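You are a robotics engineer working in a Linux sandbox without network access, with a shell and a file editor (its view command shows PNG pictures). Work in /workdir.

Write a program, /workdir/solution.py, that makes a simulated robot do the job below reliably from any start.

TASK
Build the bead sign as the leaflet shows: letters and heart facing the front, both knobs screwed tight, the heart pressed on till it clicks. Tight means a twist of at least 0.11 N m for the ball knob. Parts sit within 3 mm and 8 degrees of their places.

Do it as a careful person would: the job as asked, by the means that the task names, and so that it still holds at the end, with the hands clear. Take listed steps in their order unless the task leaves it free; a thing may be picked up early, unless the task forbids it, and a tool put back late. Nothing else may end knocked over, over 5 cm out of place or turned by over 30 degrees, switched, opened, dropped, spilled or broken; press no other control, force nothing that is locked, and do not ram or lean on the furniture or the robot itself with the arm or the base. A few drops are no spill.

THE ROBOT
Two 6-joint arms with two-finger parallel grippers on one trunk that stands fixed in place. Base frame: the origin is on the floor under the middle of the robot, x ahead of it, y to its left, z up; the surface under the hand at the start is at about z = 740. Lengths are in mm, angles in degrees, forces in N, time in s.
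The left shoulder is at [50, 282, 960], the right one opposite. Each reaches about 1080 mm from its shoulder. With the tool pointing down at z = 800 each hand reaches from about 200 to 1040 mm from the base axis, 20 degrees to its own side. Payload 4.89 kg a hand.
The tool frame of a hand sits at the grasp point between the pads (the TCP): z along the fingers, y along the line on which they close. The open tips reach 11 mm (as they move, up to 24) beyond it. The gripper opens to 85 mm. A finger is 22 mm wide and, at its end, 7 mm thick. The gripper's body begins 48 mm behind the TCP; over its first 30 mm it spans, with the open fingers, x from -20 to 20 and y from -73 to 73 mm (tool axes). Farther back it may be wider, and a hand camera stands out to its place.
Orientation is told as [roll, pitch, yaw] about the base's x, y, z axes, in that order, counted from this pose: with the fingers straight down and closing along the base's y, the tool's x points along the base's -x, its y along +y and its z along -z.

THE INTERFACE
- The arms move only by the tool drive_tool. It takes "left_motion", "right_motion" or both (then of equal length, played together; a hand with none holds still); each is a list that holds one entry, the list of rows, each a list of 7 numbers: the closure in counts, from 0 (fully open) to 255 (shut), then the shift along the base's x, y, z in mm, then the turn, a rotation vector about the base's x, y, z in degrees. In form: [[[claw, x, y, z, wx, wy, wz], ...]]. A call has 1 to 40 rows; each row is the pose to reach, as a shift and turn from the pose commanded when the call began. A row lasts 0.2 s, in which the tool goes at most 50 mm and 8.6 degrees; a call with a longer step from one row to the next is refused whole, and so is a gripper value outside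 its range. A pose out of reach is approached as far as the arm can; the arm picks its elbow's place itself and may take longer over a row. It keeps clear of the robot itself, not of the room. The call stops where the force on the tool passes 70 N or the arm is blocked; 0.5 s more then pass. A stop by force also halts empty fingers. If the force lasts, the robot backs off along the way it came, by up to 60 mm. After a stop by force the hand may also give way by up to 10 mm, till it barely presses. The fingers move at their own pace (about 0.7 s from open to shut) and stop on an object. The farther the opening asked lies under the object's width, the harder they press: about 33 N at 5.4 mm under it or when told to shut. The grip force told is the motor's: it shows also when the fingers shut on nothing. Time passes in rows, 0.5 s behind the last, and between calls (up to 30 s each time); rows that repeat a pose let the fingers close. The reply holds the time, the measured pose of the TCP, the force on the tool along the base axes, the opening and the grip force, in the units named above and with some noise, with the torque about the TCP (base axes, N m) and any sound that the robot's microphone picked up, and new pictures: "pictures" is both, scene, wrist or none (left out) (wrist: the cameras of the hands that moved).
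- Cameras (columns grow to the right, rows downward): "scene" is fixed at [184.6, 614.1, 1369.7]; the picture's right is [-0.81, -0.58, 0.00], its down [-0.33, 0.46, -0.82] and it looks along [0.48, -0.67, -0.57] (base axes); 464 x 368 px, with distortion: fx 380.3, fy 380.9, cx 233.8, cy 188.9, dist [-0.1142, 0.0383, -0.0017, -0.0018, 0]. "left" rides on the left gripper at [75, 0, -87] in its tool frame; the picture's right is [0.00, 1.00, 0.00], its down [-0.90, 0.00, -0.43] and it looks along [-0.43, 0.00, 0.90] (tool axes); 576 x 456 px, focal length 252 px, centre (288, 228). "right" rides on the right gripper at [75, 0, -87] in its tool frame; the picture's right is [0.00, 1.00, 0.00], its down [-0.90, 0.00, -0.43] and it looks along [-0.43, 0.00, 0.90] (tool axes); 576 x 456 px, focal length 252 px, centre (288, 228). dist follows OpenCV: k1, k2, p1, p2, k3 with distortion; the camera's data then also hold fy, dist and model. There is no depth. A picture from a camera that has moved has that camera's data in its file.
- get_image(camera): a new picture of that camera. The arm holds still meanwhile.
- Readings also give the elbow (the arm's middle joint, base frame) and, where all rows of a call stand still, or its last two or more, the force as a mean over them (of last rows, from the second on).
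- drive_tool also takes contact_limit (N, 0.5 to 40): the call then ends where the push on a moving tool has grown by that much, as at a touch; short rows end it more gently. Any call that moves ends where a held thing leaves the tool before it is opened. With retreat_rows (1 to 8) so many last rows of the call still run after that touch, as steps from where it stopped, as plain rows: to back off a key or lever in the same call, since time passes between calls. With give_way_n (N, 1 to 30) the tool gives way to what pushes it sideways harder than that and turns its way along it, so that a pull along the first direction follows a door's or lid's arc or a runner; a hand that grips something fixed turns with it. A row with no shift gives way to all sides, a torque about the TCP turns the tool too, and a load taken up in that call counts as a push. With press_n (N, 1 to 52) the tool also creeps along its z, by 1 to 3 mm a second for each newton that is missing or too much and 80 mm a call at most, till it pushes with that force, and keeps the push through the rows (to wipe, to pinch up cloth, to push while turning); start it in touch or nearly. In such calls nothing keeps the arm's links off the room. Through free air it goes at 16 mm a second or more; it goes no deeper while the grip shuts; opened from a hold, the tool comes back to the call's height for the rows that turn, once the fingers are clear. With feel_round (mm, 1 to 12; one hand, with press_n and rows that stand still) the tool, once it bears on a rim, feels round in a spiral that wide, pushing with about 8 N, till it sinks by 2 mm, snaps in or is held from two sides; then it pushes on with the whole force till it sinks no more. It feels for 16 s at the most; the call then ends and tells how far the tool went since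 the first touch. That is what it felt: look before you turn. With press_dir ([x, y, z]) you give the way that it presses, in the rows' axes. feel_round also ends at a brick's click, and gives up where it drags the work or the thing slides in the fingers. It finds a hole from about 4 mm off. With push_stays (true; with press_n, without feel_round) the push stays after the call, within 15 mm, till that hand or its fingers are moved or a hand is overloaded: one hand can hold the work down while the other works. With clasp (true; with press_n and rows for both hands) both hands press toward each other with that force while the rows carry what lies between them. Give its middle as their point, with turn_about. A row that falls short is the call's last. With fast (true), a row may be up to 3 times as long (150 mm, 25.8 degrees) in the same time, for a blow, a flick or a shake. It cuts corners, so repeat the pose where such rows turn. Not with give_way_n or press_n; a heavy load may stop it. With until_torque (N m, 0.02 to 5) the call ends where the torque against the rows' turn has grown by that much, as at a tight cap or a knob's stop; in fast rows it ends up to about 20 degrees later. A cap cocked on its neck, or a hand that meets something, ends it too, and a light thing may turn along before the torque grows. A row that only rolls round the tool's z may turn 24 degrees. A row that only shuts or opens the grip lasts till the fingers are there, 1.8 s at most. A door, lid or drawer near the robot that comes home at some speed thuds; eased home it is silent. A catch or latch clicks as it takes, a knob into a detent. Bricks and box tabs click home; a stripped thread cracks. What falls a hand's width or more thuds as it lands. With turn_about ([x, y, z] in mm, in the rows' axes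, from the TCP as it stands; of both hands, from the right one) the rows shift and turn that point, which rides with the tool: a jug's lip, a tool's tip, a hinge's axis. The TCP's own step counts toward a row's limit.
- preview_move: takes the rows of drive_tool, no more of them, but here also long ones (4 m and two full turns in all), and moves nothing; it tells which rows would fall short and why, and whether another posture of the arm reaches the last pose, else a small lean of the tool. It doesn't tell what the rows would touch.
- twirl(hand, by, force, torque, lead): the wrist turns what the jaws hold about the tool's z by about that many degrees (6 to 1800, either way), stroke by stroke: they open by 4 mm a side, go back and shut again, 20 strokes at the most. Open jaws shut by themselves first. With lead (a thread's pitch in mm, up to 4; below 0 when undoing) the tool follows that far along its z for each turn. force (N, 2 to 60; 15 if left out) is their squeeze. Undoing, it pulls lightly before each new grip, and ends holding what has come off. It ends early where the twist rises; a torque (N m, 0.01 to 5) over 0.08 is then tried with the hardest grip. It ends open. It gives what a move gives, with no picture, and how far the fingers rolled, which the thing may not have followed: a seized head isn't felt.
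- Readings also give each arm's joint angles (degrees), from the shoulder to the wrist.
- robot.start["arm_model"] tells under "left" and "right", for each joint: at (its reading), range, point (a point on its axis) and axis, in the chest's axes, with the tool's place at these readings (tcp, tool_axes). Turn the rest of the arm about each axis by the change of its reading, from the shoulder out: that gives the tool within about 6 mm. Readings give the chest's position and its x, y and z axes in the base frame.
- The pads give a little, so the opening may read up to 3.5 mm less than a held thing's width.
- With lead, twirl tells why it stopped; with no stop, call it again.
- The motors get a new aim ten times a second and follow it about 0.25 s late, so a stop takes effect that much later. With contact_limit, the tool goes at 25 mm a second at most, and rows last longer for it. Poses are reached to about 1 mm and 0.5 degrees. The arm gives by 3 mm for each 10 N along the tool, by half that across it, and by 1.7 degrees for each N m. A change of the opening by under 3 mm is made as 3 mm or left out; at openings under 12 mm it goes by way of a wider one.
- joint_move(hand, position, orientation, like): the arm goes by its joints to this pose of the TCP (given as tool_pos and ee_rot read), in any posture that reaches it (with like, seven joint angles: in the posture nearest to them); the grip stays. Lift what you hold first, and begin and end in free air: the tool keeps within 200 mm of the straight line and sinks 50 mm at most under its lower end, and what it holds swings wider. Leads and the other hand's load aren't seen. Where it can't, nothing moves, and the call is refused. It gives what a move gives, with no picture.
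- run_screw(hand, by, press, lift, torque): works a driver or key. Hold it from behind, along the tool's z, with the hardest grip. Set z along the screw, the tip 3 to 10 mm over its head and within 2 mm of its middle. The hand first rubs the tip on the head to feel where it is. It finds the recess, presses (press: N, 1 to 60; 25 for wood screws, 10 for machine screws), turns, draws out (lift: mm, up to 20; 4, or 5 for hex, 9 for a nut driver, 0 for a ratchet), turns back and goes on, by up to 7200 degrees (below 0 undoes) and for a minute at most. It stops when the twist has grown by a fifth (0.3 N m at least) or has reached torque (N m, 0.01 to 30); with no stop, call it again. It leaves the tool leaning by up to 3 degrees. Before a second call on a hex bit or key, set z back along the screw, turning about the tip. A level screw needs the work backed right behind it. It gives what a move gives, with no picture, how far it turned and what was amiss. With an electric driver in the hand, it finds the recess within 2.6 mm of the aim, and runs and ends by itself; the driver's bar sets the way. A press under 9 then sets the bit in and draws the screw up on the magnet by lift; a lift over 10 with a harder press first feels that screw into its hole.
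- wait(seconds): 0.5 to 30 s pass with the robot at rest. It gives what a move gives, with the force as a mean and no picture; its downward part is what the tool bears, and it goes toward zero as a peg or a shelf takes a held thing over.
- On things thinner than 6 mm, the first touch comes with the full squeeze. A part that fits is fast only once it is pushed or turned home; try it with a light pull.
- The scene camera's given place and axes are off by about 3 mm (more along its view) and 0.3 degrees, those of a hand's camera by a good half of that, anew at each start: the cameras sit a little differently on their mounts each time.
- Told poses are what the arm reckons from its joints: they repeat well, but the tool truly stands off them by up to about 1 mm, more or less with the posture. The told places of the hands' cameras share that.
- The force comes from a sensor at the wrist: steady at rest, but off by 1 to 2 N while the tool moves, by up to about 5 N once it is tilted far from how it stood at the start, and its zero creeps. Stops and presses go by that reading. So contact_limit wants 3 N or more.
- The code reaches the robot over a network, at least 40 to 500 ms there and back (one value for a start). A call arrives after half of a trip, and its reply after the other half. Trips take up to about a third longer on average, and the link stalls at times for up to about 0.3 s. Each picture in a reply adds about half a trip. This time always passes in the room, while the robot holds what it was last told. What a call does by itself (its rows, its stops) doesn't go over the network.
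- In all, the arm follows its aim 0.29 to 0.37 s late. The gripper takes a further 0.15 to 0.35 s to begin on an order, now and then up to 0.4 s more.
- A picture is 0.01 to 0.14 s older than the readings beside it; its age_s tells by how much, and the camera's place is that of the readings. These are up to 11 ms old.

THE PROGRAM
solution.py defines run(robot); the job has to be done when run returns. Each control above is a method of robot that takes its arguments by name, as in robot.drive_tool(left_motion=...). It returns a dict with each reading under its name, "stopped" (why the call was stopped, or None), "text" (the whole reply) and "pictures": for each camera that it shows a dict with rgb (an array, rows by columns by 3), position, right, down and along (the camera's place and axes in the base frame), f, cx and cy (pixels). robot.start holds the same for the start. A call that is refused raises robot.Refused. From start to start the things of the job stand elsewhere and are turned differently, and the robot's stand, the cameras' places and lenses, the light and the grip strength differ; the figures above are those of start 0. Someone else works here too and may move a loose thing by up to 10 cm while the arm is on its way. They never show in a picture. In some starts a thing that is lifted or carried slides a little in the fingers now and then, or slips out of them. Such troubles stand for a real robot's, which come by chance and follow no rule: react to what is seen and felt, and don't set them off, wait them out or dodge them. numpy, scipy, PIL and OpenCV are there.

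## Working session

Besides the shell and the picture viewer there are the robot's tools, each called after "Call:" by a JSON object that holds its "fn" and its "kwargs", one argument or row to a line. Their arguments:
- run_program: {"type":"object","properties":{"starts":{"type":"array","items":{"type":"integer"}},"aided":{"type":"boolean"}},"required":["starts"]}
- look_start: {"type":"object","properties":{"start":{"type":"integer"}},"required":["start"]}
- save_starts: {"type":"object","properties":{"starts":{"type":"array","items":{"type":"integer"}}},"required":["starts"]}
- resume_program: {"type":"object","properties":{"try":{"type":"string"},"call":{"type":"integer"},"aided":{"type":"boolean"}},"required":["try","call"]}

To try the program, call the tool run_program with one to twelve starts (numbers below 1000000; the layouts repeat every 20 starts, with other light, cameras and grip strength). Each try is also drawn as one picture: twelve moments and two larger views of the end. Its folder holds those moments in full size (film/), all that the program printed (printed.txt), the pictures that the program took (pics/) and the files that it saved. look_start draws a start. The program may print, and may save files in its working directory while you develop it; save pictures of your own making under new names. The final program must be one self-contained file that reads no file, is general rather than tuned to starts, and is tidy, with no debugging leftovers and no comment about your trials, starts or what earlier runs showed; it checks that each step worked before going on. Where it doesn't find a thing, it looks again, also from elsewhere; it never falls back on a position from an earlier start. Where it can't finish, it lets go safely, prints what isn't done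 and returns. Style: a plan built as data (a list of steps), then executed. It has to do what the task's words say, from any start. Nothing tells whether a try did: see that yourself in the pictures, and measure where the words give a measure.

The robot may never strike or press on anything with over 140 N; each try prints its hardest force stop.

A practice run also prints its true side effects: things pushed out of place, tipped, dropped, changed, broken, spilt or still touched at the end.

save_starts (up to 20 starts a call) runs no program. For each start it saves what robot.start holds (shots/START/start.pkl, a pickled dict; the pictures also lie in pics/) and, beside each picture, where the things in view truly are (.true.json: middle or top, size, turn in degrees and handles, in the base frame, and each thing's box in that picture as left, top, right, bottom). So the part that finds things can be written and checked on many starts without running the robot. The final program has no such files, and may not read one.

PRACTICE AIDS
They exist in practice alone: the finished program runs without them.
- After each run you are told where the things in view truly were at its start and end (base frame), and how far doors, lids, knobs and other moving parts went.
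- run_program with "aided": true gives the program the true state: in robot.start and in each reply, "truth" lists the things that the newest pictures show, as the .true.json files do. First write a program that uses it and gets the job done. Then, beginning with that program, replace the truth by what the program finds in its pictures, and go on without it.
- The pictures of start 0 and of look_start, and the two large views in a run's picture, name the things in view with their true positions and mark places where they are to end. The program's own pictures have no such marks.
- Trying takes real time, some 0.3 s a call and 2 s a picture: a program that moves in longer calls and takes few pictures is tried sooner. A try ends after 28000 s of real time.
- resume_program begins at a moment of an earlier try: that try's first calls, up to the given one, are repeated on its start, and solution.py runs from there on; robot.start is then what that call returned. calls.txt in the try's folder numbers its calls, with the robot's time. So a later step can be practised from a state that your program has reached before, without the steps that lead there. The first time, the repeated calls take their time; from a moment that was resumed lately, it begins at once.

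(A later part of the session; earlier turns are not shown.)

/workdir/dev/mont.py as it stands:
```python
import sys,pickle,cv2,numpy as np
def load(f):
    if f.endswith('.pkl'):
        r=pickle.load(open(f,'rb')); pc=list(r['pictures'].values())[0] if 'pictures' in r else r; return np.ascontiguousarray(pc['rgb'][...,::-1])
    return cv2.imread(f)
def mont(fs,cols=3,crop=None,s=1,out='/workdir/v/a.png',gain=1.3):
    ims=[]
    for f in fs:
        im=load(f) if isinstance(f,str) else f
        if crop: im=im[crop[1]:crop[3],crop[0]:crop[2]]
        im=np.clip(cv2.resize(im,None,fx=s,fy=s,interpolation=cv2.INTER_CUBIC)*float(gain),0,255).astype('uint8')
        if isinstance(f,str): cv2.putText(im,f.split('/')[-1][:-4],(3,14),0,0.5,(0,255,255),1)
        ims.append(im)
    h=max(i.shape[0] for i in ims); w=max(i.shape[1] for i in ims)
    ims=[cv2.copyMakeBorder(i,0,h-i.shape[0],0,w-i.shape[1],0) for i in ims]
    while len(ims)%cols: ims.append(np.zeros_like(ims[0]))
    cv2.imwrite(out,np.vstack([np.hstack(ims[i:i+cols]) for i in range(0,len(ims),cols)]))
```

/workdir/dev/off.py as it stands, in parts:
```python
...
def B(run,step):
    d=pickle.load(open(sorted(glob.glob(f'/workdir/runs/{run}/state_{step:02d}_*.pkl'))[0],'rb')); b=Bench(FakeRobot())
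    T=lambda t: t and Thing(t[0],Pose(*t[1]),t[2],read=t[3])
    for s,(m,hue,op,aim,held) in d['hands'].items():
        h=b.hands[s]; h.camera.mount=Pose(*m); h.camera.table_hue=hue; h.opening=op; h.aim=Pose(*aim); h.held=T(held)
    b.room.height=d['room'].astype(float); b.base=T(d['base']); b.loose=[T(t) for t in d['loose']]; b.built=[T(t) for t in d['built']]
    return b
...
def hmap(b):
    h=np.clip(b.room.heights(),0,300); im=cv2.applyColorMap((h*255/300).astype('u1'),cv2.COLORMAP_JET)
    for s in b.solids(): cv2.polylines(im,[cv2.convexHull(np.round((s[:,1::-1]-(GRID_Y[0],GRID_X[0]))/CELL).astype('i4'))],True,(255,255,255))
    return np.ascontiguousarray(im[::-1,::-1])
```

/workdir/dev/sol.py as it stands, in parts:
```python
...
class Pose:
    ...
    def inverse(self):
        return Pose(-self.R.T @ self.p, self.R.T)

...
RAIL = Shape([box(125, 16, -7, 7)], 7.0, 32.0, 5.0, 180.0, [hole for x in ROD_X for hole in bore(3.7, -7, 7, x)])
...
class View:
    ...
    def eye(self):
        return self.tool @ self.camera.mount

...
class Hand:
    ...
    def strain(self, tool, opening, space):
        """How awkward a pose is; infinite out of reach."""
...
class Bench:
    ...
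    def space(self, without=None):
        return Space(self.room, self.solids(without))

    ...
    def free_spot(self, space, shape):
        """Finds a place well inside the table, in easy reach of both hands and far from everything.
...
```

```bash
cd /workdir; grep -n "TEST drop heart" runs/024_start16/log.txt; awk '/TEST drop heart/{f=1} f' runs/024_start16/log.txt | grep -E "choose|!!|stopped|look" | cut -c1-230 | head -30; echo; awk '/TEST drop rail/{f=1} f' runs/024_start18/log.txt | grep -E "choose|!!|look|line_up|fit" | cut -c1-200 | head -50
```

```text
1480:!! SETBACK TEST drop heart
!! SETBACK TEST drop heart
  look  /0
  look  /0
  look  /0
  look  /0
  look  /0
  look  /0
  look heart /1
  choose heart [648.1 204.1 748. ] r[-180.    81.5   -0.1] cost 169.1 left pick [636.6 204.1 764.2] r[ -0.  -50.   -0.1] direct True
  look heart /1
  choose heart [648.5 205.1 747.7] r[180.   81.5  -0.7] cost 144.3 left pick [648.5 205.1 763.2] r[ 0.   0.  -0.7] direct False
!! SETBACK the left arm fell short
!! SETBACK the left arm fell short
  look heart /1
  look  /1
  choose heart [647.8 204.6 748. ] r[-180.    81.5   -0.3] cost 145.2 left pick [646.6 204.6 764.8] r[ -0.  -10.   -0.3] direct False
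   #756 t1810 drive l n15  p[637.4 205.1 852.8] r[-0.2 -9.9 -0.3] F[-1.6  0.9  1.7] Tz-0.040 w68.0 stops so far: 1, the hardest at 78 N | stopped in row 15 (left hand): the force on the tool passed its limit at 78 N (the readings 
!! SETBACK the left arm was stopped: stopped in row 15 (left hand): the force on the tool passed its limit at 78 N (the readings are from after the stop); the commanded pose is now the measured one
  look heart /1
  look  /1
  choose heart [647.7 204.7 748. ] r[-180.    81.5   -0.4] cost 145.2 left pick [646.5 204.7 764.8] r[  0.  -10.   -0.4] direct False
   #765 t1826 drive l n15  p[637.7 205.7 852.2] r[-0.4 -9.9 -0.4] F[-1.1  0.6  1.6] Tz-0.050 w68.0 stops so far: 2, the hardest at 90 N | stopped in row 15 (left hand): the force on the tool passed its limit at 90 N (the readings 
!! SETBACK the left arm was stopped: stopped in row 15 (left hand): the force on the tool passed its limit at 90 N (the readings are from after the stop); the commanded pose is now the measured one
  look heart /1
  look  /1
  choose heart [648.1 205.  747.9] r[-180.    81.5   -0.9] cost 144.3 left pick [648.1 205.  763.2] r[ 0.   0.  -0.9] direct False
   #774 t1842 drive l n15  p[649.4 205.4 852.4] r[-0.2  0.  -0.7] F[-0.8  0.1  1.6] Tz0.000 w68.5 stops so far: 3, the hardest at 90 N | stopped in row 15 (left hand): the force on the tool passed its limit at 79 N (the readings a
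!! SETBACK the left arm was stopped: stopped in row 15 (left hand): the force on the tool passed its limit at 79 N (the readings are from after the stop); the commanded pose is now the measured one

!! SETBACK TEST drop rail
   fit[identify] rail v79 ag 0.51 d[-0.15, 0.76, 0.16] w[0.0, 0.0, 2.14] -> [706.8 239.7 747.2] r[ 0.  -0.  98.1]
   fit[identify] heart v79 ag 0.97 d[0.22, -0.31, 0.01] w[0.0, -0.0, -1.7] -> [566.3 248.2 748. ] r[-180.    81.5 -133.7]
   fit[identify] L block v79 ag 0.37 d[-2.44, 0.48, 0.0] w[-0.0, 0.0, 6.11] -> [559.6 241.3 761. ] r[ 0.   0.  36.1]
  look heart rail /4
   fit[identify] base v80 ag 0.39 d[2.08, -0.82, 0.22] w[-0.0, 0.0, 1.39] -> [645.4 -97.1 740.2] r[ 0.   0.  97.4]
   fit[identify] heart v80 ag 0.81 d[0.34, 0.11, -0.02] w[-0.0, 0.0, -1.58] -> [565.8 249.3 748. ] r[-180.    81.5 -133.6]
   fit[identify] L block v80 ag 0.41 d[0.7, 1.98, 0.03] w[-0.0, 0.0, -0.85] -> [559.4 230.5 761. ] r[-0.   0.  65.2]
   fit[identify] knob v80 ag 1.00 d[-0.29, -0.21, -0.01] w[0.0, -0.0, -0.78] -> [ 769.5 -336.4  753. ] r[ 0.  -0.  -0.8]
  look knob knob+ heart /4
   fit[agreement] base v80 ag 0.87 d[-0.68, 0.25, -0.06] w[-0.0, 0.01, 0.24] -> [ 646.4 -104.5  739.9] r[ -0.   -0.  -82.6]
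   fit[agreement] base v80 ag 0.87 d[-0.7, 0.26, -0.04] w[-0.0, 0.01, 0.25] -> [ 646.4 -104.5  740. ] r[ -0.   -0.  -82.6]
  choose rail [706.8 239.7 747.2] r[ 0.  -0.  98.1] cost 1.4 left pick [706.8 239.7 765.8] r[  0.    0.  -81.9] direct True
   fit[identify] heart v81 ag 0.99 d[0.19, -0.53, 0.36] w[-0.0, -0.0, -1.64] -> [565.9 248.  748.4] r[-180.    81.5 -133.6]
   fit[identify] L block v81 ag 0.31 d[-2.71, 1.79, -0.25] w[-0.0, -0.0, -5.71] -> [561.3 244.7 760.8] r[-0.   0.  30.3]
  look heart /4
   fit[identify] L block v82 ag 0.37 d[4.92, 2.57, 0.11] w[-0.0, -0.0, 3.79] -> [666.8  37.5 761.1] r[-0.  -0.   3.8]
   fit[identify] knob v82 ag 1.00 d[-1.51, -0.29, -0.01] w[0.0, -0.0, -0.85] -> [ 778.7 -250.   753. ] r[ 0.  -0.  -0.9]
   fit[identify] knob v82 ag 1.00 d[-0.76, -0.31, -0.01] w[-0.0, -0.0, 0.85] -> [ 769.7 -337.3  753. ] r[-0.  -0.   0.9]
  look knob knob+ /3
   fit[identify] base v83 ag 0.51 d[-0.84, 1.56, 0.01] w[0.01, -0.0, 1.15] -> [ 647.  -104.9  740. ] r[-0.  -0.  97.1]
   fit[identify] knob v83 ag 1.00 d[-0.34, 0.13, -0.01] w[-0.0, 0.0, -0.8] -> [ 777.8 -249.4  753. ] r[-0.   0.  -0.8]
   fit[identify] knob v83 ag 1.00 d[0.13, -0.03, -0.01] w[-0.0, -0.0, 1.28] -> [ 768.8 -336.8  753. ] r[-0.  -0.   1.3]
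  look knob knob+ /3
   fit[identify] base v84 ag 0.57 d[-0.53, -0.32, -0.16] w[-0.0, -0.0, 1.16] -> [ 646.5 -104.8  739.8] r[-0.   0.  97.2]
   fit[identify] heart v84 ag 1.00 d[0.19, 0.11, -0.04] w[-0.0, -0.0, -1.56] -> [567.3 249.  748. ] r[-180.    81.5 -133.6]
   fit[identify] L block v84 ag 0.39 d[-0.64, 0.48, 0.04] w[0.0, -0.0, 9.14] -> [563.4 230.1 761. ] r[-0.  -0.  87.1]
   fit[identify] knob v84 ag 1.00 d[-0.19, -0.26, -0.01] w[-0.0, -0.0, -0.5] -> [ 777.7 -250.1  753. ] r[-0.  -0.  -0.5]
   fit[identify] knob v84 ag 1.00 d[-0.17, -0.0, -0.02] w[-0.0, 0.0, 0.34] -> [ 768.5 -337.5  753. ] r[-0.   0.   0.3]
  look knob knob+ heart /3
   fit[identify] base v85 ag 0.29 d[0.43, -2.9, -0.13] w[-0.0, -0.0, 1.34] -> [650.2 -98.8 739.9] r[-0.   0.  97.3]
   fit[identify] base v85 ag 0.28 d[0.42, -2.85, -0.11] w[-0.0, -0.0, 1.33] -> [650.2 -98.7 739.9] r[-0.   0.  97.3]
   fit[identify] heart v85 ag 0.88 d[0.17, -0.18, -0.03] w[-0.0, 0.0, -1.52] -> [567.4 248.4 748. ] r[-180.    81.5 -133.5]
   fit[identify] L block v85 ag 0.31 d[0.08, -7.29, -0.04] w[0.0, -0.0, 1.78] -> [558.6 222.1 761. ] r[-0.  -0.  55.8]
   fit[identify] knob v85 ag 1.00 d[-0.26, -0.05, -0.02] w[-0.0, -0.0, -0.3] -> [ 768.9 -337.7  753. ] r[-0.  -0.  -0.3]
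  look knob+ heart /3
   fit[identify] heart v86 ag 0.96 d[-0.32, -0.25, -0.01] w[0.0, -0.0, -1.47] -> [566.1 248.7 748. ] r[-180.    81.5 -133.5]
   fit[identify] L block v86 ag 0.50 d[-1.14, -1.11, 0.03] w[-0.0, 0.0, -0.09] -> [554.6 237.8 761. ] r[-0.   0.  41.9]
   fit[identify] knob v86 ag 1.00 d[-0.73, 0.47, -0.01] w[-0.0, 0.0, 0.5] -> [ 778.9 -250.   753. ] r[-0.   0.   0.5]
   fit[identify] O block v86 ag 0.35 d[-7.2, 3.51, -0.03] w[-0.0, -0.0, -10.07] -> [ 678.5 -117.8  761. ] r[-0.  -0.  13.9]
  look knob heart /3
   fit[identify] rail v87 ag 0.58 d[-0.05, -1.17, 0.04] w[0.0, -0.0, 2.14] -> [707.  240.1 747. ] r[-0.  -0.  98.1]
   fit[identify] heart v87 ag 0.94 d[0.21, -0.37, 0.02] w[-0.0, -0.0, -1.65] -> [565.9 248.3 748. ] r[-180.    81.5 -133.7]
   fit[identify] L block v87 ag 0.43 d[-2.15, -0.45, -0.01] w[0.0, -0.0, 2.22] -> [558.8 238.8 761. ] r[ 0.  -0.  32.2]
   fit[identify] knob v87 ag 1.00 d[-0.36, 0.25, -0.01] w[-0.0, 0.0, 1.42] -> [ 778.6 -250.9  753. ] r[-0.   0.   1.4]
  look knob heart rail /4
  choose rail [707.  240.1 747. ] r[-0.  -0.  98.1] cost 1.2 left pick [707.  240.1 765.8] r[  0.    0.  -81.9] direct True
   fit[identify] heart v88 ag 1.00 d[0.17, -0.37, 0.39] w[-0.0, 0.0, -1.64] -> [565.9 248.  748.4] r[-180.    81.5 -133.6]
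   fit[identify] L block v88 ag 0.22 d[-2.57, 0.27, -0.01] w[0.0, -0.0, -0.6] -> [561.4 243.  761. ] r[ 0.  -0.  35.4]
  look heart rail /4
```

```bash
cd /workdir; sed -n 260,700p src/a_vision.py
```

```text
        local = self.eye.inverse()(points)
        return self.centre + self.focal * local[..., :2] / np.maximum(local[..., 2:], 5.0)

    def centroid(self, mask, window, z):
        """The middle of the area that a mask covers at a height."""
        eye = self.eye
        pixels = np.argwhere(mask)[:, ::-1] + window[:2]
        rays = np.column_stack([(pixels - self.centre) / self.focal, np.ones(len(pixels))]) @ eye.R.T
        depths = (z - eye.p[2]) / np.minimum(rays[:, 2], -0.05)
        return eye.p + np.average(rays * depths[:, None], axis=0, weights=np.abs(depths) ** 3 + 1e-9)

    def paint(self, solids, window=None):
        """Mask of convex solids, in the whole picture or a window (left, top, width, height) of it."""
        left, top, width, height = window or (0, 0, self.size[1], self.size[0])
        mask = np.zeros((height, width), np.uint8)
        for solid in solids:
            pixels = np.clip(self.project(solid) - (left, top), -1e4, 1e4)
            cv2.fillConvexPoly(mask, cv2.convexHull(np.round(pixels * 8).astype(np.int32)), 1, shift=3)
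        return mask

    def lookup(self, image, pixels):
        """Nearest pixel values; the border's outside the picture."""
        u = np.clip(np.round(pixels[..., 0]), 0, self.size[1] - 1).astype(int)
        v = np.clip(np.round(pixels[..., 1]), 0, self.size[0] - 1).astype(int)
        return image[v, u]

    def colours(self, pixels):
        return cv2.remap(self.rgb, pixels.astype(np.float32), None, cv2.INTER_CUBIC,
                         borderMode=cv2.BORDER_REPLICATE)

    def in_sight(self, points, screens=()):
        """Which points are hidden neither by the gripper nor by one of the screens."""
        seen = self.lookup(self.margin, self.project(points)) > 4
        for screen in screens:
            seen[seen] = ~screen.hides(self.eye.p, points[seen])
        return seen

    def share(self, points, colour):
        """The share of the visible points that show this colour; nan where most are hidden."""
        seen = self.in_sight(points)
        if seen.mean() < 0.3:
            return math.nan
        return float(np.mean(self.lookup(self.hues, self.project(points))[seen] == HUE_INDEX[colour]))


# ---------------------------------------------------------------- fitting models to edges

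def contour(view, points, spacing=3.0):
    """Points along the outline of a convex solid, with their outward normals in the picture."""
    pixels = view.project(points)
    hull = cv2.convexHull(pixels.astype(np.float32), returnPoints=False)[:, 0]
    hull = np.append(hull, hull[0])
    sides = np.diff(pixels[hull], axis=0)
    lengths = np.linalg.norm(sides, axis=1) + 1e-9
    ends = np.cumsum(lengths)
    along = np.linspace(0, ends[-1], int(np.clip(ends[-1] / spacing, 12, 400)), endpoint=False)
    side = np.searchsorted(ends, along, side="right")
    part = (1 - (ends[side] - along) / lengths[side])[:, None]
    normals = sides[side][:, ::-1] * (1, -1) / lengths[side, None]
    return points[hull[side]] * (1 - part) + points[hull[side + 1]] * part, normals


def model_edges(view, shape, pose, screens):
    """Visible edge points of a shape, their normals, and which of them are its outer outline."""
    def facing_camera(outlines, least):
        return [pose(outline) for outline, normal in outlines
                if (pose.R @ normal) @ unit(view.eye.p - pose(outline.mean(axis=0))) > least]

    solids = [pose(solid) for solid in shape.solids]
    inside = cv2.distanceTransform(view.paint(solids), cv2.DIST_L2, 3)
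    edges = []
    for outline in solids:
        points, normals = contour(view, outline)
        keep = view.lookup(inside, view.project(points) + 2 * normals) == 0
        edges.append((points[keep], normals[keep], np.ones(keep.sum(), bool)))
    for outline in facing_camera(shape.faces, 0.3):
        points, normals = contour(view, outline)
        keep = view.lookup(inside, view.project(points)) > 7
        edges.append((points[keep], normals[keep], np.zeros(keep.sum(), bool)))
    for outline in facing_camera(shape.holes, 0.45):
        points, normals = contour(view, outline)
        edges.append((points, normals, np.zeros(len(points), bool)))
    for pin in shape.pins:
        points, normals = contour(view, pose(pin), 1.5)
        keep = pose.inverse()(points)[:, 2] > pin[:, 2].min() + 3
        edges.append((points[keep], normals[keep], np.zeros(keep.sum(), bool)))
    points, normals, outer = (np.concatenate(column) for column in zip(*edges))
    seen = view.in_sight(points, screens)
    return points[seen], normals[seen], outer[seen]


def find_edges(view, pixels, normals, outer, colour, span):
    """Offsets along the normals to the likeliest colour edges, and whether there is one."""
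    steps = np.arange(-span - 2, span + 2.1, 0.5)
    lines = pixels[:, None] + steps[None, :, None] * normals[:, None]
    sideways = normals[:, None, ::-1] * (1, -1)
    profile = sum(view.colours(lines + k * sideways) for k in (-1, 0, 1)) / 3
    slope = np.linalg.norm(profile[:, 4:] - profile[:, :-4], axis=2)
    steps, lines = steps[2:-2], lines[:, 2:-2]

    def own(offset):
        return view.lookup(view.hues, lines + offset * normals[:, None]) == HUE_INDEX[colour]

    plausible = np.where(outer[:, None], (0.25 + own(-2.5)) * (1.25 - own(2.5)), 1.0)
    score = slope * plausible * np.exp(-0.5 * (steps / span) ** 2)
    rows, last = np.arange(len(pixels)), len(steps) - 2
    peak = score[:, 1:-1].argmax(axis=1) + 1
    for _ in range(3):
        peak = np.clip(peak - 1 + np.argmax([slope[rows, peak + k] for k in (-1, 0, 1)], axis=0), 1, last)
    before, top, after = (slope[rows, peak + k] for k in (-1, 0, 1))
    fraction = np.clip(0.5 * (before - after) / np.minimum(before - 2 * top + after, -1e-6), -1, 1)
    return steps[peak] + 0.5 * fraction, top > 7


def fit(views, kind, pose, slack, spans=(6, 4, 2.5, 2, 2), screens=(), axes=None, calibrate=False):
    """Fits a part's pose to its edges in the views; returns it with the share of edges that agree,
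    counted in the direction in which that share is least.

    slack: how far the pose may be off, as shifts and turns along the axes (else the base frame's).
    screens: solids that may hide the part. With calibrate, the camera's mount is fitted too.
    """
    shape, colour, _ = KINDS[kind]
    spread = np.array([*slack, 0.2] + ([3, 3, 3, 0.4, 0.4, 0.4] if calibrate else []), float)
    state = np.zeros(len(spread))   # pose, outward bias of the edges in pixels, mount
    camera, start, agreeing = views[0].camera, pose, 0.0
    mount, axes = camera.mount, np.eye(3) if axes is None else axes
    screens = [Screen(solid) for solid in screens]
    for span in spans:
        jacobians, offsets, directions, expected = [], [], [], np.zeros((2, 2))
        for view in views:
            points, normals, outer = model_edges(view, shape, pose, screens)
            if len(points) < 8:
                continue
            eye = view.eye
            offset, found = find_edges(view, view.project(points), normals, outer, colour, span)
            local = eye.inverse()(points)
            pull = np.column_stack([normals, -(normals * local[:, :2]).sum(axis=1) / local[:, 2]])
            pull *= view.focal / local[:, 2:]
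            own = pull @ eye.R.T @ axes
            columns = [own, np.radians(np.cross((points - pose.p) @ axes, own)), outer[:, None]]
            if calibrate:
                columns += [-pull, -np.radians(np.cross(local, pull))]
            jacobians.append(np.hstack(columns)[found])
            offsets.append((offset - state[6] * outer)[found])
            directions.append(normals[found])
            expected += normals[outer | found].T @ normals[outer | found]
        if sum(map(len, offsets)) < 8:
            return start, 0.0
        jacobian, offset = np.vstack(jacobians), np.concatenate(offsets)
        step = np.zeros(len(state))
        for scale in (span / 2, span / 3, span / 5, span / 6):
            weight = 4.0 / (1 + ((offset - jacobian @ step) / scale) ** 2)
            step = np.linalg.solve(jacobian.T @ (jacobian * weight[:, None]) + np.diag(spread ** -2.0),
                                   jacobian.T @ (weight * offset) - state / spread ** 2)
        state += step
        pose = Pose(start.p + axes @ state[:3], turn(axes @ state[3:6]) @ start.R)
        if calibrate:
            camera.mount = mount @ Pose(state[7:10], turn(state[10:13]))
        good = np.vstack(directions)[np.abs(offset - jacobian @ step) < 0.8]
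        padding, overall = 15 * np.eye(2), len(good) / np.trace(expected)
        agreeing = float(np.linalg.eigvals(np.linalg.solve(expected + padding, good.T @ good + overall * padding)).real.min())
    return pose, agreeing


ON_TABLE = (10, 10, 0.4, 0.03, 0.03, 10)


# ---------------------------------------------------------------- finding things on the table

@dataclass(eq=False)
class Thing:
    kind: str
    pose: Pose
    score: float = 0.0
    view: View = None       # the latest picture that showed it
    read: bool = False      # whether it is known which way round it lies
    ways: list = None       # of a block or the base: the turns of its pose that are not ruled out
    doubts: np.ndarray = 0  # of a round part: the evidence against each way that it may lie

    @property
    def shape(self):
        return KINDS[self.kind][0]

    def solids(self):
        return [self.pose(solid) for solid in self.shape.solids]


HEART_LYING = turn([0, 98.5, 0])


def ways_to_lie(shape):
    if shape is HEART:
        return [turn([0, 0, yaw]) @ HEART_LYING for yaw in range(0, 360, 12)]
    if shape.period:
        return [turn([0, 0, yaw]) for yaw in np.linspace(0, shape.period, int(shape.period / 6), endpoint=False)]
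    return [np.eye(3)]


def match_blob(view, blob, window, kind):
    """The resting pose in which a kind of part best covers a blob, and how well it does."""
    shape = KINDS[kind][0]
    best = Thing(kind, None)
    for R in ways_to_lie(shape):
        z = shape.resting((0, 0), R).p[2]
        middle = view.centroid(blob, window, z)
        pose = shape.resting(middle, R)
        for _ in range(2):
            mask = view.paint([pose(solid) for solid in shape.solids], window)
            if not mask.any():
                return best
            overlap = (mask & blob).sum() / (mask | blob).sum()
            if overlap > best.score:
                best = Thing(kind, pose, overlap, view)
            pose = pose.shifted((middle - view.centroid(mask, window, z)) * (1, 1, 0))
        if not 0.35 < mask.sum() / blob.sum() < 2.8:
            break
    return best


def outlines(mask):
    mask = cv2.morphologyEx(mask.astype(np.uint8), cv2.MORPH_OPEN, np.ones((3, 3)))
    found = cv2.findContours(mask, cv2.RETR_EXTERNAL, cv2.CHAIN_APPROX_NONE)[0]
    return [outline[:, 0] for outline in found if cv2.contourArea(outline) >= 40]


def halves(outline):
    """Cuts the outline of two parts that overlap in the picture at its two deepest notches."""
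    hull = np.sort(cv2.convexHull(outline, returnPoints=False)[:, 0])
    notches = []
    for first, last in zip(hull, np.append(hull[1:], hull[0] + len(outline))):
        bay = outline[np.arange(first, last + 1) % len(outline)] - outline[first]
        depths = np.abs(bay @ unit(bay[-1, ::-1] * (1.0, -1.0)))
        notches.append((depths.max(), (first + depths.argmax()) % len(outline)))
    (_, a), (depth, b) = sorted(notches)[-2:]
    a, b = sorted((a, b))
    parts = [outline[a:b + 1], np.vstack([outline[b:], outline[:a + 1]])] if depth > 2.5 else []
    return [part for part in parts if cv2.contourArea(part) >= 40]


def identify(view, hue, outline, least_score):
    """The part on the table that has this outline, if there is one."""
    if view.lookup(view.margin, outline).min() < 4.5:
        return None
    x, y, w, h = cv2.boundingRect(outline)
    pad = 8 + max(w, h) // 4
    left, top = max(x - pad, 0), max(y - pad, 0)
    area = np.s_[top:y + h + pad, left:x + w + pad]
    blob = cv2.drawContours(np.zeros(view.light[area].shape, np.uint8), [outline - (left, top)], -1, 1, -1)
    around = cv2.dilate(blob, np.ones((15, 15))) > cv2.dilate(blob, np.ones((5, 5)))
    table = around & (view.hues[area] == HUE_INDEX["table"])
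    if table.sum() < 0.35 * around.sum():
        return None
    table_light = np.percentile(view.light[area][table], 75)
    lightness = np.percentile(view.light[area][blob > 0], 70) - table_light
    if lightness < -0.3:    # blur lets the brighter table eat into a dark part's hue
        rgb = view.rgb[area]
        own, other = np.median(rgb[blob > 0], axis=0), np.median(rgb[table], axis=0)
        nearer = np.linalg.norm(rgb - own, axis=2) < np.linalg.norm(rgb - other, axis=2)
        blob = blob | (cv2.dilate(blob, np.ones((3, 3))) & nearer)

    kinds = [kind for kind, (_, colour, count) in KINDS.items() if colour == hue and count]
    if hue == "plain":
        kinds = ["O block"] + ["white bead"] * int(lightness > 0) + ["knob"] * int(lightness < -0.5)
    convex = cv2.fillConvexPoly(np.zeros_like(blob), cv2.convexHull(cv2.findNonZero(blob)), 1)
    window = (left, top, blob.shape[1], blob.shape[0])
    matches = [match_blob(view, blob if kind == "heart" else convex, window, kind) for kind in kinds]
    matches = [thing for thing in matches if thing.score > 0.65]
    for thing in matches:
        thing.pose, agreeing = fit([view], thing.kind, thing.pose, ON_TABLE, (5, 3, 2, 2))
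        thing.score = (thing.score + agreeing) / 2
    best = max(matches, key=lambda thing: thing.score, default=None)
    if not best or best.score < least_score:
        return None
    if best.kind == "O block":  # white and grey differ surely only on the lit top
        top_face = best.pose(np.vstack([ring(8, 21), ring(16, 21)]))
        if np.median(view.lookup(view.whiteness, view.project(top_face))) < table_light + 0.16:
            best.kind = "E block"
    return best


def detect(view):
    """The parts that lie wholly visible on the table."""
    found = []
    for hue in ("brown", "red", "pink", "beige", "plain"):
        for outline in outlines((view.hues == HUE_INDEX[hue]) & (view.margin > 3)):
            whole = identify(view, hue, outline, 0.62)
            found += [whole] if whole else filter(None, (identify(view, hue, half, 0.76) for half in halves(outline)))
    return found


# ---------------------------------------------------------------- telling which way round a part lies

STROKES = {
    "L": [[(-6, 11), (-6, -11), (8, -11)]],
    "O": [[(10.5 * math.cos(a), 11.5 * math.sin(a)) for a in np.linspace(0, 2 * np.pi, 24)]],
    "V": [[(-9, 11), (0, -11), (9, 11)]],
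    "E": [[(8, 11), (-7, 11), (-7, -11), (8, -11)], [(-7, 0), (7, 0)]],
}
FRONT = np.array([0.0, -1.0, 0.0])


def tipped(*tilts):
    return [np.eye(3)] + [turn([0, 0, yaw]) @ turn([0, tilt, 0]) for tilt in tilts for yaw in range(0, 360, 10)]


WAYS = {    # turns that leave the outline (nearly) as it is
    BASE: [np.eye(3), turn([0, 0, 180])],
    BLOCK: list(Rotation.create_group("O").as_matrix()),
    BEAD: tipped(45, 56, 67, 78, 90),
    KNOB: tipped(55, 81, 97, 119, 143, 168),
}


@dataclass
class Mark:
    """A letter, a row of hearts or a hole: points on its face, and the pattern at them."""
    name: str
    points: np.ndarray
    normal: np.ndarray
    pattern: np.ndarray
    reach: float    # how far off its absence can be trusted, seen squarely


@functools.cache
def marks(kind):
    def mark(name, points, normal, pattern, reach, keep=True):
        keep = np.broadcast_to(keep, pattern.shape)
        return Mark(name, points[keep], normal, cv2.GaussianBlur(pattern.astype(np.float32), (0, 0), 1.3)[keep], reach)

    shape = KINDS[kind][0]
    if shape is BASE:
        x, z = np.meshgrid(np.arange(-125.0, 126), np.arange(10.0, 31))
        hearts = (np.abs(x) < 110) & (np.hypot(wrap(x, 33), z - 20) < 8)
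        return [mark("front", np.dstack([x, 0 * x - 45, z]), FRONT, hearts, 1300)]
    u, v = np.meshgrid(np.arange(-17.0, 18), np.arange(-17.0, 18))
    radius = np.hypot(u, v)
    found = [mark("hole", np.dstack([u, v, 0 * u]) + rim.mean(axis=0), normal, radius < 3.5, 450,
                  radius < (15 if shape is BLOCK else 7.5)) for rim, normal in shape.holes]
    if shape is BLOCK:
        letter = np.zeros(u.shape, np.uint8)
        for stroke in STROKES[kind[0]]:
            cv2.polylines(letter, [np.round(np.array(stroke) + 17).astype(np.int32)], False, 1, 4)
        found.append(mark("front", np.dstack([u, 0 * u - 21, v]), FRONT, letter, 1300))
    return found


def likeness(view, pose, mark, screens):
    """How well a mark shows where the pose puts it, and whether it would have to show there."""
    ray = view.eye.p - pose(mark.points.mean(axis=0))
    squareness = pose.R @ mark.normal @ unit(ray)
    if squareness < 0.25:
        return 0.0, False
    points = pose(mark.points)
    seen = view.in_sight(points, screens)
    if seen.mean() < (0.5 if len(points) > 2000 else 0.95):
        return 0.0, False
    colours = view.colours(view.project(points[seen])[None])[0]
    grain = (2 + 0.04 * colours.mean()) ** 2
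    colours = colours - colours.mean(axis=0)
    response = unit(mark.pattern[seen] - mark.pattern[seen].mean()) @ colours
    score = np.linalg.norm(response) / math.sqrt((colours ** 2).sum() + grain * len(colours))
    if mark.name == "hole" and response.sum() > 0:
        score = 0.0
    return float(score), np.linalg.norm(ray) < squareness * mark.reach


def face_shown(kind, R, side):
    """What a block or the base, turned by R, shows on one side."""
    if R @ FRONT @ side > 0.9:
        return "O" if kind[0] == "O" else tuple(np.round(R[:, 2] + 0.1))
    return "hole" if abs(R[:, 2] @ side) > 0.9 else "plain"


def telling_sides(thing):
    """The level directions from which a look would rule out some of the ways that a part may lie."""
    if not thing.shape.period:
        sides = [turn([0, 0, yaw]) @ FRONT for yaw in range(0, 360, 45)]
        return [side for side in sides if side @ unit((thing.view.eye.p - thing.pose.p) * (1, 1, 0)) < 0.4]
    return [thing.pose.R @ side for side in np.vstack([np.eye(3), -np.eye(3)])
            if abs(thing.pose.R[2] @ side) < 0.5
            and len({face_shown(thing.kind, way, side) for way in thing.ways or WAYS[thing.shape]}) > 1]


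def read_sides(view, thing, screens):
    """Rules out ways that a block or the base may lie, and turns its pose to the most upright of the rest."""
    ways = thing.ways or WAYS[thing.shape]
    scores = {mark.name: np.zeros(len(ways)) for mark in marks(thing.kind)}
    possible = np.ones(len(ways), bool)
    for (i, way), mark in itertools.product(enumerate(ways), marks(thing.kind)):
        score, must_show = likeness(view, thing.pose @ Pose([0, 0, 0], way), mark, screens)
        scores[mark.name][i] = max(scores[mark.name][i], score)
        possible[i] &= score > 0.22 or not must_show
    for score in scores.values():
        if score.max() > 0.5:
            possible &= score > score.max() - (0.2 if thing.kind[0] == "O" else 0.08)
    ways = list(itertools.compress(ways, possible))
    if not ways:
        thing.ways, thing.read = None, False
        return
    best = max(ways, key=lambda way: thing.pose.R[2] @ way[:, 2] + 0.05 * np.trace(way))
    thing.pose = Pose(thing.pose.p, thing.pose.R @ best)
    thing.ways = [best.T @ way for way in ways]
    thing.read = all(way[1, 1] > 0.9 and (abs(way[2, 2]) if thing.kind[0] == "O" else way[2, 2]) > 0.9
                     for way in thing.ways)


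def outline_misfits(view, thing, ways):
    """How far, in pixels, the outline of a round part is from the one that each way would give."""
    around = ring(1, 0, count=48)[:, :2]
    points, normals = contour(view, thing.solids()[0], 1.5)
    pixels = view.project(points)
    offsets, _ = find_edges(view, pixels, normals, np.ones(len(points), bool), KINDS[thing.kind][1], 4)
    outlines = [pixels + offsets[:, None] * normals]
    outlines += [view.project(Pose(thing.pose.p, R)(thing.shape.points)) for R in ways]
    extents = np.array([(outline @ around.T).max(axis=0) for outline in outlines])
    errors, shifts = extents[1:] - extents[0], np.column_stack([around, np.ones(len(around))])
    return (errors - errors @ shifts @ np.linalg.pinv(shifts)).std(axis=1)


def read_round(view, thing, screens):
    """Weighs the ways that a bead or a knob may lie, by its outline and by its hole."""
    ways = np.array(WAYS[thing.shape])
    if view.in_sight(thing.solids()[0], screens).all():
        misfits = outline_misfits(view, thing, ways)
        holes = [max(likeness(view, Pose(thing.pose.p, R), mark, screens) for mark in marks(thing.kind)) for R in ways]
        against = [-12 * max(score - 0.4, 0) if score > 0.2 else must_show for score, must_show in holes]
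        thing.doubts = thing.doubts + 10 * np.minimum(misfits, 0.6) + against
        best = ways[thing.doubts.argmin()]
        likeness_of_axes = ways[:, :, 2] @ best[:, 2]
        rivals = (np.abs(likeness_of_axes) if thing.shape is BEAD else likeness_of_axes) < 0.88
        thing.read = thing.doubts[rivals].min() > thing.doubts.min() + 1.5
        slack = (*ON_TABLE[:5], 0.03)
        thing.pose, _ = fit([view], thing.kind, thing.shape.resting(thing.pose.p, best), slack, (4, 3, 2))
```

```bash
cd /workdir; for r in runs/019_* runs/020_* runs/022_* runs/023_* runs/024_*; do echo -n "$r: "; grep -h "choose" $r/log.txt | sed -E 's/.*choose ([a-zA-Z]+ ?[a-z]*) .*cost ([0-9.]+).*/\2 \1/' | sort -rn | head -3 | tr '\n' ';'; echo; done; cat dev/tchoose.py; ls runs | grep 005 | wc -l
```

```text
runs/019_start1: 1.7 E block;1.5 V block;1.4 E block;
runs/019_start2: 4.4 L block;4.1 beige bead;4.0 L block;
runs/019_start3: 2.1 V block;1.6 V block;1.2 red bead;
runs/019_start4: 10.4 heart;9.6 heart;6.4 heart;
runs/019_start5: 10.3 heart;9.4 heart;5.6 heart;
runs/019_start6: 4.7 E block;4.1 O block;4.0 E block;
runs/020_start1: 1.5 V block;1.4 E block;1.3 rail;
runs/020_start2: 7.3 heart;6.5 heart;5.4 L block;
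runs/020_start3: 13.9 heart;13.3 heart;7.3 E block;
runs/020_start6: 6.8 E block;6.0 heart;6.0 E block;
runs/020_start7: 12.0 heart;11.4 heart;6.3 heart;
runs/020_start9: 3.4 O block;2.8 O block;2.1 V block;
runs/022_start10: 12.9 red bead;12.3 red bead;9.6 red bead;
runs/022_start9: 55.3 L block;54.1 L block;8.9 beige bead;
runs/023_start12: 16.7 O block;16.7 O block;16.7 O block;
runs/023_start14: 3.3 O block;3.1 O block;1.3 L block;
runs/023_start15: 15.1 O block;14.8 O block;12.4 L block;
runs/024_start14: 4.4 O block;4.1 O block;1.3 V block;
runs/024_start16: 169.1 heart;145.2 heart;145.2 heart;
runs/024_start18: 13.9 V block;13.4 V block;10.4 V block;
"""kinematic dry run: how many moves to mount a part lying any way at random free places"""
import sys,time; sys.path.insert(0,'/workdir/dev')
from off import *
rng=np.random.default_rng(int(sys.argv[1])); S={}; t0=time.time()
for run in sorted(glob.glob('/workdir/runs/020_*')):
    r=run.split('/')[-1]
    for i in (5,6,9,13,17):
        if not glob.glob(run+f'/state_{i:02d}_*'): continue
        for rep in range(2):
            b=B(r,i); st=PLAN[i][1]; t=[x for x in b.loose if x.kind==st.kind][0]; sp=b.space(t); sz=np.linalg.norm(t.shape.points[:,:2],axis=1).max()
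            for _ in range(3000):
                xy=rng.uniform([380,-450],[880,380]); ij=((xy-(GRID_X[0],GRID_Y[0]))/CELL).astype(int)
                R=turn([0,0,rng.uniform(0,360)])@(WAYS[t.shape][rng.integers(len(WAYS[t.shape]))] if t.shape in WAYS else HEART_LYING if t.shape is HEART else np.eye(3))
                t.pose=t.shape.resting(xy,R)
                if b.room.height[ij[0],ij[1]]==0 and sp.gaps(t.pose(t.shape.probes)*(1,1,0)+TABLE*UP,0).min()>10: break
            out=f'{r[-1]} {st.kind} {xy.round()} t{t.pose.tilt:.0f}:'; ok=False; worst=0
            for n in range(6):
                try: m,d=b.choose(t,st)
                except Setback as e: out+=' '+str(e); break
                sp=b.space(t); c=m.hand.crowding(m.pick,approach_opening(t.shape),sp); worst=max(worst,c)
                out+=f' {m.hand.side[0]}{m.cost:.0f}/{c:.0f}'
                if d: ok=True; break
                t.pose=t.shape.resting(m.goal.p,(m.goal@m.grip.inverse()@m.pick.inverse()@t.pose).R if not t.shape.period and abs(m.goal.tilt-t.pose.tilt)>20 and abs(lean(m.pick)-lean(m.goal@m.grip.inverse()))<1 and lean(m.pick)<15 else m.goal.R)
                if not t.shape.period and t.pose.tilt>10: t.pose.R=min(WAYS[t.shape],key=lambda w:-abs(w[:,2]@t.pose.R[:,2]) if t.shape is BEAD else -w[:,2]@t.pose.R[:,2])
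            S.setdefault((st.kind.split()[-1],n if ok else 'fail'),[]).append(1)
            if not ok or n>2 or worst>9: print(out)
print({k:len(v) for k,v in sorted(S.items(),key=str)},time.time()-t0)
8
```

```bash
cd /workdir; grep -n -B6 -A14 "cost 55.3" runs/022_start9/log.txt | grep -v "fit\[ident" | cut -c1-200; grep -n "cost 5[45]" -A8 runs/022_start9/log.txt | grep -E "choose|!!|stop" | cut -c1-200
```

```text
433-  look V4 L4(t90) /12
434-   #293 t645 drive l n21  p[440.1 202.5 880.5] r[  0.3 -25.1 -54.4] F[-1.   0.  -1.3] Tz0.040 w84.7 
435-   #294 t647 drive l n8  p[445.7 211.8 879.5] r[  0.1 -25.2 -94.4] F[-0.3  0.2 -1.6] Tz0.040 w84.7 
436-   #295 t648 drive l n2 {'pictures': 'wrist'} p[445.7 211.8 879.6] r[  0.1 -25.2 -94.3] F[-0.2  0.2 -1.8] Tz0.030 w84.7 
437-   view 56
438-  look rail pink+ pink+ white+ O+ E+ L+(t90) /12
439:  choose L block [434.1 193.9 760.8] r[162.1  90.  -52.3] cost 55.3 right pick [420.7 203.  780.9] r[  0.   50.  145.6] direct False
440-   #296 t651 drive r n3  p[ 339.8 -339.9 1060.2] r[0.3 0.2 0.2] F[ 0.8 -0.1 -0.4] Tz-0.010 w58.0 
441-   #297 t656 drive l n21  p[ 359.1  317.5 1060.1] r[  0.   -4.5 -16.8] F[-0.6 -0.3 -1. ] Tz-0.020 w84.7 
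442-   #298 t657 drive l n4  p[ 339.9  340.  1060.1] r[-0.1 -0.2 -0.1] F[-0.5 -0.3 -0.9] Tz-0.020 w84.7 
443-   !! PREVIEW right hand would fall short: row 6, 7, 8, 9, 10 (row 6: the arm would meet the other arm; short by 31.0 mm and 8.0 degrees; no clear posture reaches the last pose from here; it does 
444-   !! PREVIEW right hand would fall short: row 6, 7, 8, 9, 10 (row 6: the arm would meet the other arm; short by 42.0 mm and 10.0 degrees; no clear posture reaches the last pose from here; it does
445-   !! PREVIEW right hand would fall short: row 6, 7, 8, 9, 10 (row 6: the arm would meet the other arm; short by 61.0 mm and 13.0 degrees; no clear posture reaches the last pose from here; it does
446-!! SETBACK the right arm has no way there
447-   #302 t660 drive r n3  p[ 339.8 -339.9 1060.2] r[0.3 0.2 0.2] F[ 0.7  0.  -0.2] Tz-0.010 w84.7 
448-   #303 t661 drive r n2 {'pictures': 'wrist'} p[ 339.8 -339.9 1060.2] r[0.3 0.2 0.2] F[ 1.   0.  -0.2] Tz0.000 w84.7 
449-   view 57
450-  look rail pink+ pink+ knob knob white white+ /12
451-   #305 t666 drive r n15  p[ 585.   -21.9 1059.9] r[-0.1 10.  -0.3] F[ 0.5 -0.2 -0.3] Tz0.000 w84.7 
452-   #306 t667 drive r n2 {'pictures': 'wrist'} p[ 584.9  -21.9 1059.9] r[-0.1 10.  -0.3] F[ 0.3 -0.1  0. ] Tz0.000 w84.7 
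453-   view 58
439:  choose L block [434.1 193.9 760.8] r[162.1  90.  -52.3] cost 55.3 right pick [420.7 203.  780.9] r[  0.   50.  145.6] direct False
443-   !! PREVIEW right hand would fall short: row 6, 7, 8, 9, 10 (row 6: the arm would meet the other arm; short by 31.0 mm and 8.0 degrees; no clear posture reaches the last pose from here; it does 
444-   !! PREVIEW right hand would fall short: row 6, 7, 8, 9, 10 (row 6: the arm would meet the other arm; short by 42.0 mm and 10.0 degrees; no clear posture reaches the last pose from here; it does
445-   !! PREVIEW right hand would fall short: row 6, 7, 8, 9, 10 (row 6: the arm would meet the other arm; short by 61.0 mm and 13.0 degrees; no clear posture reaches the last pose from here; it does
446-!! SETBACK the right arm has no way there
458:  choose L block [433.4 193.9 760.9] r[-22.8  90.  123.1] cost 54.1 right pick [420.  203.  781.1] r[ -0.  -50.  -34.1] direct False
460-   !! PREVIEW right hand would fall short: row 4, 5, 6, 7 (row 4: the arm would meet the other arm; short by 69.0 mm and 15.0 degrees; no clear posture reaches the last pose from here; it does wit
461-   !! PREVIEW right hand would fall short: row 4, 5, 6, 7 (row 4: the arm would meet the other arm; short by 59.0 mm and 16.0 degrees; no clear posture reaches the last pose from here; it does wit
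462-   !! PREVIEW right hand would fall short: row 5, 6, 7, 8 (row 5: the arm would meet the other arm; short by 74.0 mm and 16.0 degrees; no clear posture reaches the last pose from here; it does wit
463-   !! PREVIEW right hand would fall short: row 6, 7, 8, 9 (row 6: the arm would meet the other arm; short by 74.0 mm and 16.0 degrees; no clear posture reaches the last pose from here; it does wit
464-!! SETBACK the right arm has no way there
```

```bash
cd /workdir; awk '/would not go on/{f=1} f' runs/024_start18/log.txt | grep -v "fit\[ident" | cut -c1-260 | head -30; tail -5 runs/024_start18/printed.txt; cat dev/off.py
```

```text
!! SETBACK the rail would not go on
   #547 t1219 drive l n3  p[ 647.7 -105.6  980.6] r[  0.   -0.3 -82.7] F[-1.5 -1.2 -0.3] Tz-0.040 w31.5 
!! SETBACK the left arm has no way there
   #549 t1224 drive l n18  p[ 646.9 -105.  1060.1] r[ 0.1  9.9 -0.1] F[-1.6 -1.2 -1.1] Tz-0.060 w31.5 
   #550 t1225 drive l n2 {'pictures': 'wrist'} p[ 646.8 -105.  1060.2] r[ 0.1  9.9 -0.2] F[-2.  -0.8 -1. ] Tz-0.050 w31.5 
   view 90
  look knob knob+ heart /3
   fit[agreement] base v90 ag 0.90 d[-0.16, 0.32, -0.05] w[0.0, 0.0, 0.02] -> [ 646.4 -104.5  740. ] r[ -0.    0.  -82.6]
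   fit[agreement] base v90 ag 0.90 d[-0.17, 0.33, -0.05] w[0.0, 0.0, 0.02] -> [ 646.4 -104.5  740. ] r[ -0.    0.  -82.6]
== step 16 thread (Seat(kind='rail', x=0, z=125.0, tip=147.0, yaw=0.0),) call 550 t1225
   #552 t1231 drive l n19  p[ 602.8 -110.6  937.8] r[  0.2  -0.2 -82.3] F[-0.7 -1.4 -0.1] Tz-0.020 w31.5 
   #553 t1232 drive l n2 {'pictures': 'wrist'} p[ 602.7 -110.7  937.8] r[  0.2  -0.2 -82.3] F[-1.  -1.5 -0.2] Tz-0.020 w31.5 
   view 91
   TRUE held rail d[0.0, -3.7, 3.4] tilt 132 yaw 98.0 w31.5
   fit[sight_load] rail v91 ag 0.75 d[0.17, -0.05, -0.16] w[0.02, 0.24, -0.08] -> [ 601.6 -110.3  919.5] r[  0.1   0.3 -82.2]
   fit[sight_base] base v91 ag 0.76 d[-0.13, -0.06, -0.06] w[-0.03, -0.03, -0.05] -> [ 646.5 -104.7  739.9] r[ -0.   -0.  -82.7]
  line_up [ 646.5 -104.6  871.9] r[  0.    0.  -82.7] held [ 0.6 -1.1 18.3] r[180.   -0.5 179.9]
   #554 t1235 drive l n3  p[ 647.8 -104.3  916.5] r[  0.   -0.5 -82.8] F[-2.  -0.8 -0.3] Tz-0.020 w31.5 
   #555 t1238 drive l n12 {'contact_limit': 4} p[ 648.8 -104.8  907.9] r[  0.   -0.4 -82.8] F[-0.3 -1.7  1. ] Tz-0.010 w31.5 stopped in row 9 (left hand): the force on the tool changed by as much as was asked; the commanded pose now lies on the row's line, as 
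   TAP rail [ 647.6 -104.5] sunk 4.3
   #556 t1239 drive l n2  p[ 647.3 -105.4  914.5] r[  0.   -0.4 -82.8] F[-1.9 -1.2 -0.2] Tz-0.020 w31.5 
   #557 t1240 drive l n2  p[ 647.2 -105.4  916.8] r[  0.   -0.4 -82.8] F[-1.7 -1.1  0.1] Tz-0.030 w31.5 
   #558 t1243 drive l n12 {'contact_limit': 4} p[ 648.  -105.4  909. ] r[  0.   -0.4 -82.7] F[-0.7 -0.8  1.4] Tz0.020 w31.5 stopped in row 9 (left hand): the force on the tool changed by as much as was asked; the commanded pose now lies on the row's line, as f
   TAP rail [ 646.8 -105.1] sunk 3.2
   #559 t1244 drive l n2  p[ 647.8 -104.3  913.7] r[  0.   -0.4 -82.8] F[-1.4 -1.2 -0.5] Tz-0.040 w31.5 
   #560 t1245 drive l n2  p[ 647.8 -104.5  916. ] r[  0.   -0.4 -82.8] F[-1.4 -1.8 -0.6] Tz-0.030 w31.5 
   #561 t1248 drive l n12 {'contact_limit': 4} p[ 648.5 -104.5  908.5] r[  0.   -0.5 -82.8] F[-0.6 -1.   0.8] Tz-0.040 w31.5 stopped in row 8 (left hand): the force on the tool changed by as much as was asked; the commanded pose now lies on the row's line, as 
   TAP rail [ 647.3 -104.2] sunk 3.7
   #562 t1249 drive l n2  p[ 647.5 -104.8  914.1] r[  0.   -0.4 -82.8] F[-1.  -1.7 -0.3] Tz-0.030 w31.5 
   #563 t1250 drive l n2  p[ 647.5 -104.4  915.8] r[  0.   -0.4 -82.8] F[-1.4 -1.  -0.6] Tz-0.030 w31.5 
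Setback: the left arm has no way there
Setback: the rail would not go on
Setback: the left arm has no way there
Not done: thread rail; screw on knob; screw on knob; set on heart; press home heart; clear hands
calls 597 clock 1313.4 cpu 67 taps 47
import sys,pickle,glob,json; sys.path[:0]=['/workdir/dev']
from sol import *
from mont import mont
np.set_printoptions(precision=2,suppress=True,linewidth=170)
def V(run,n,mount=None):
    d=pickle.load(open(f'/workdir/runs/{run}/v{n:03d}.pkl','rb'))
    v=View(d['pic'],d['tcp'],d['w'],Camera(mount or Pose(*d['mount']),d['hue'])); v.truth=d['truth']; v.side=d['side']; return v
class FakeRobot:
    start=pickle.load(open('/workdir/shots/0/start.pkl','rb'))
def B(run,step):
    d=pickle.load(open(sorted(glob.glob(f'/workdir/runs/{run}/state_{step:02d}_*.pkl'))[0],'rb')); b=Bench(FakeRobot())
    T=lambda t: t and Thing(t[0],Pose(*t[1]),t[2],read=t[3])
    for s,(m,hue,op,aim,held) in d['hands'].items():
        h=b.hands[s]; h.camera.mount=Pose(*m); h.camera.table_hue=hue; h.opening=op; h.aim=Pose(*aim); h.held=T(held)
    b.room.height=d['room'].astype(float); b.base=T(d['base']); b.loose=[T(t) for t in d['loose']]; b.built=[T(t) for t in d['built']]
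    return b
def draw(v,things,s=1.5,screens=()):
    im=cv2.resize(v.rgb[...,::-1].astype('u1'),None,fx=s,fy=s,interpolation=cv2.INTER_CUBIC)
    for t in things:
        P,n,o=model_edges(v,t.shape,t.pose,[Screen(x) for x in screens])
        for u in v.project(P): cv2.circle(im,tuple(np.round((u+.5)*s-.5).astype(int)),0,(0,255,255),-1)
    return im
def show(run,ns,s=1,crop=None,cols=3,fits=True,gain=1.2):
    F=pickle.load(open(f'/workdir/runs/{run}/fits.pkl','rb')) if fits else []; ims=[]
    for n in ns:
        im=draw(V(run,n),[Thing(k,Pose(p,R)) for m,k,p,R,w in F if m==n],s)
        if crop: im=np.ascontiguousarray(im[int(crop[1]*s):int(crop[3]*s),int(crop[0]*s):int(crop[2]*s)])
        cv2.putText(im,str(n),(3,14),0,.5,(0,255,255)); ims.append(im)
    mont(ims,min(cols,len(ims)),gain=gain)
def hmap(b):
    h=np.clip(b.room.heights(),0,300); im=cv2.applyColorMap((h*255/300).astype('u1'),cv2.COLORMAP_JET)
    for s in b.solids(): cv2.polylines(im,[cv2.convexHull(np.round((s[:,1::-1]-(GRID_Y[0],GRID_X[0]))/CELL).astype('i4'))],True,(255,255,255))
    return np.ascontiguousarray(im[::-1,::-1])
```

```bash
cd /workdir; cat > /tmp/t.py <<'E'
import sys; sys.path.insert(0,'/workdir/dev')
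from off import *
f=sorted(glob.glob('/workdir/runs/024_start18/state_16_*')); print(f)
import shutil,os
os.makedirs('/workdir/runs/tmp_x',exist_ok=True); shutil.copy([x for x in f if '550' in x][0],'/workdir/runs/tmp_x/state_16_550.pkl')
b=B('tmp_x',16); h=b.hands['left']; sp=b.space()
for k in range(3):
    spot=b.free_spot(sp,RAIL); print(spot(0,np.eye(3)).p)
    grip=h.held.pose.inverse()
    print([round(h.strain(spot(y,np.eye(3))@grip,48,sp),1) for y in range(0,360,20)])
cv2.imwrite('/workdir/v/a.png',cv2.resize(hmap(b),None,fx=1.5,fy=1.5))
shutil.rmtree('/workdir/runs/tmp_x')
E
python3 /tmp/t.py
```

```text
['/workdir/runs/024_start18/state_16_449.pkl', '/workdir/runs/024_start18/state_16_470.pkl', '/workdir/runs/024_start18/state_16_550.pkl']
[ 618. -480.  753.]
[inf, inf, inf, inf, inf, inf, inf, inf, inf, inf, inf, inf, inf, inf, inf, inf, inf, inf]
[ 618. -483.  753.]
[inf, inf, inf, inf, inf, inf, inf, inf, inf, inf, inf, inf, inf, inf, inf, inf, inf, inf]
[ 618. -483.  753.]
[inf, inf, inf, inf, inf, inf, inf, inf, inf, inf, inf, inf, inf, inf, inf, inf, inf, inf]
```

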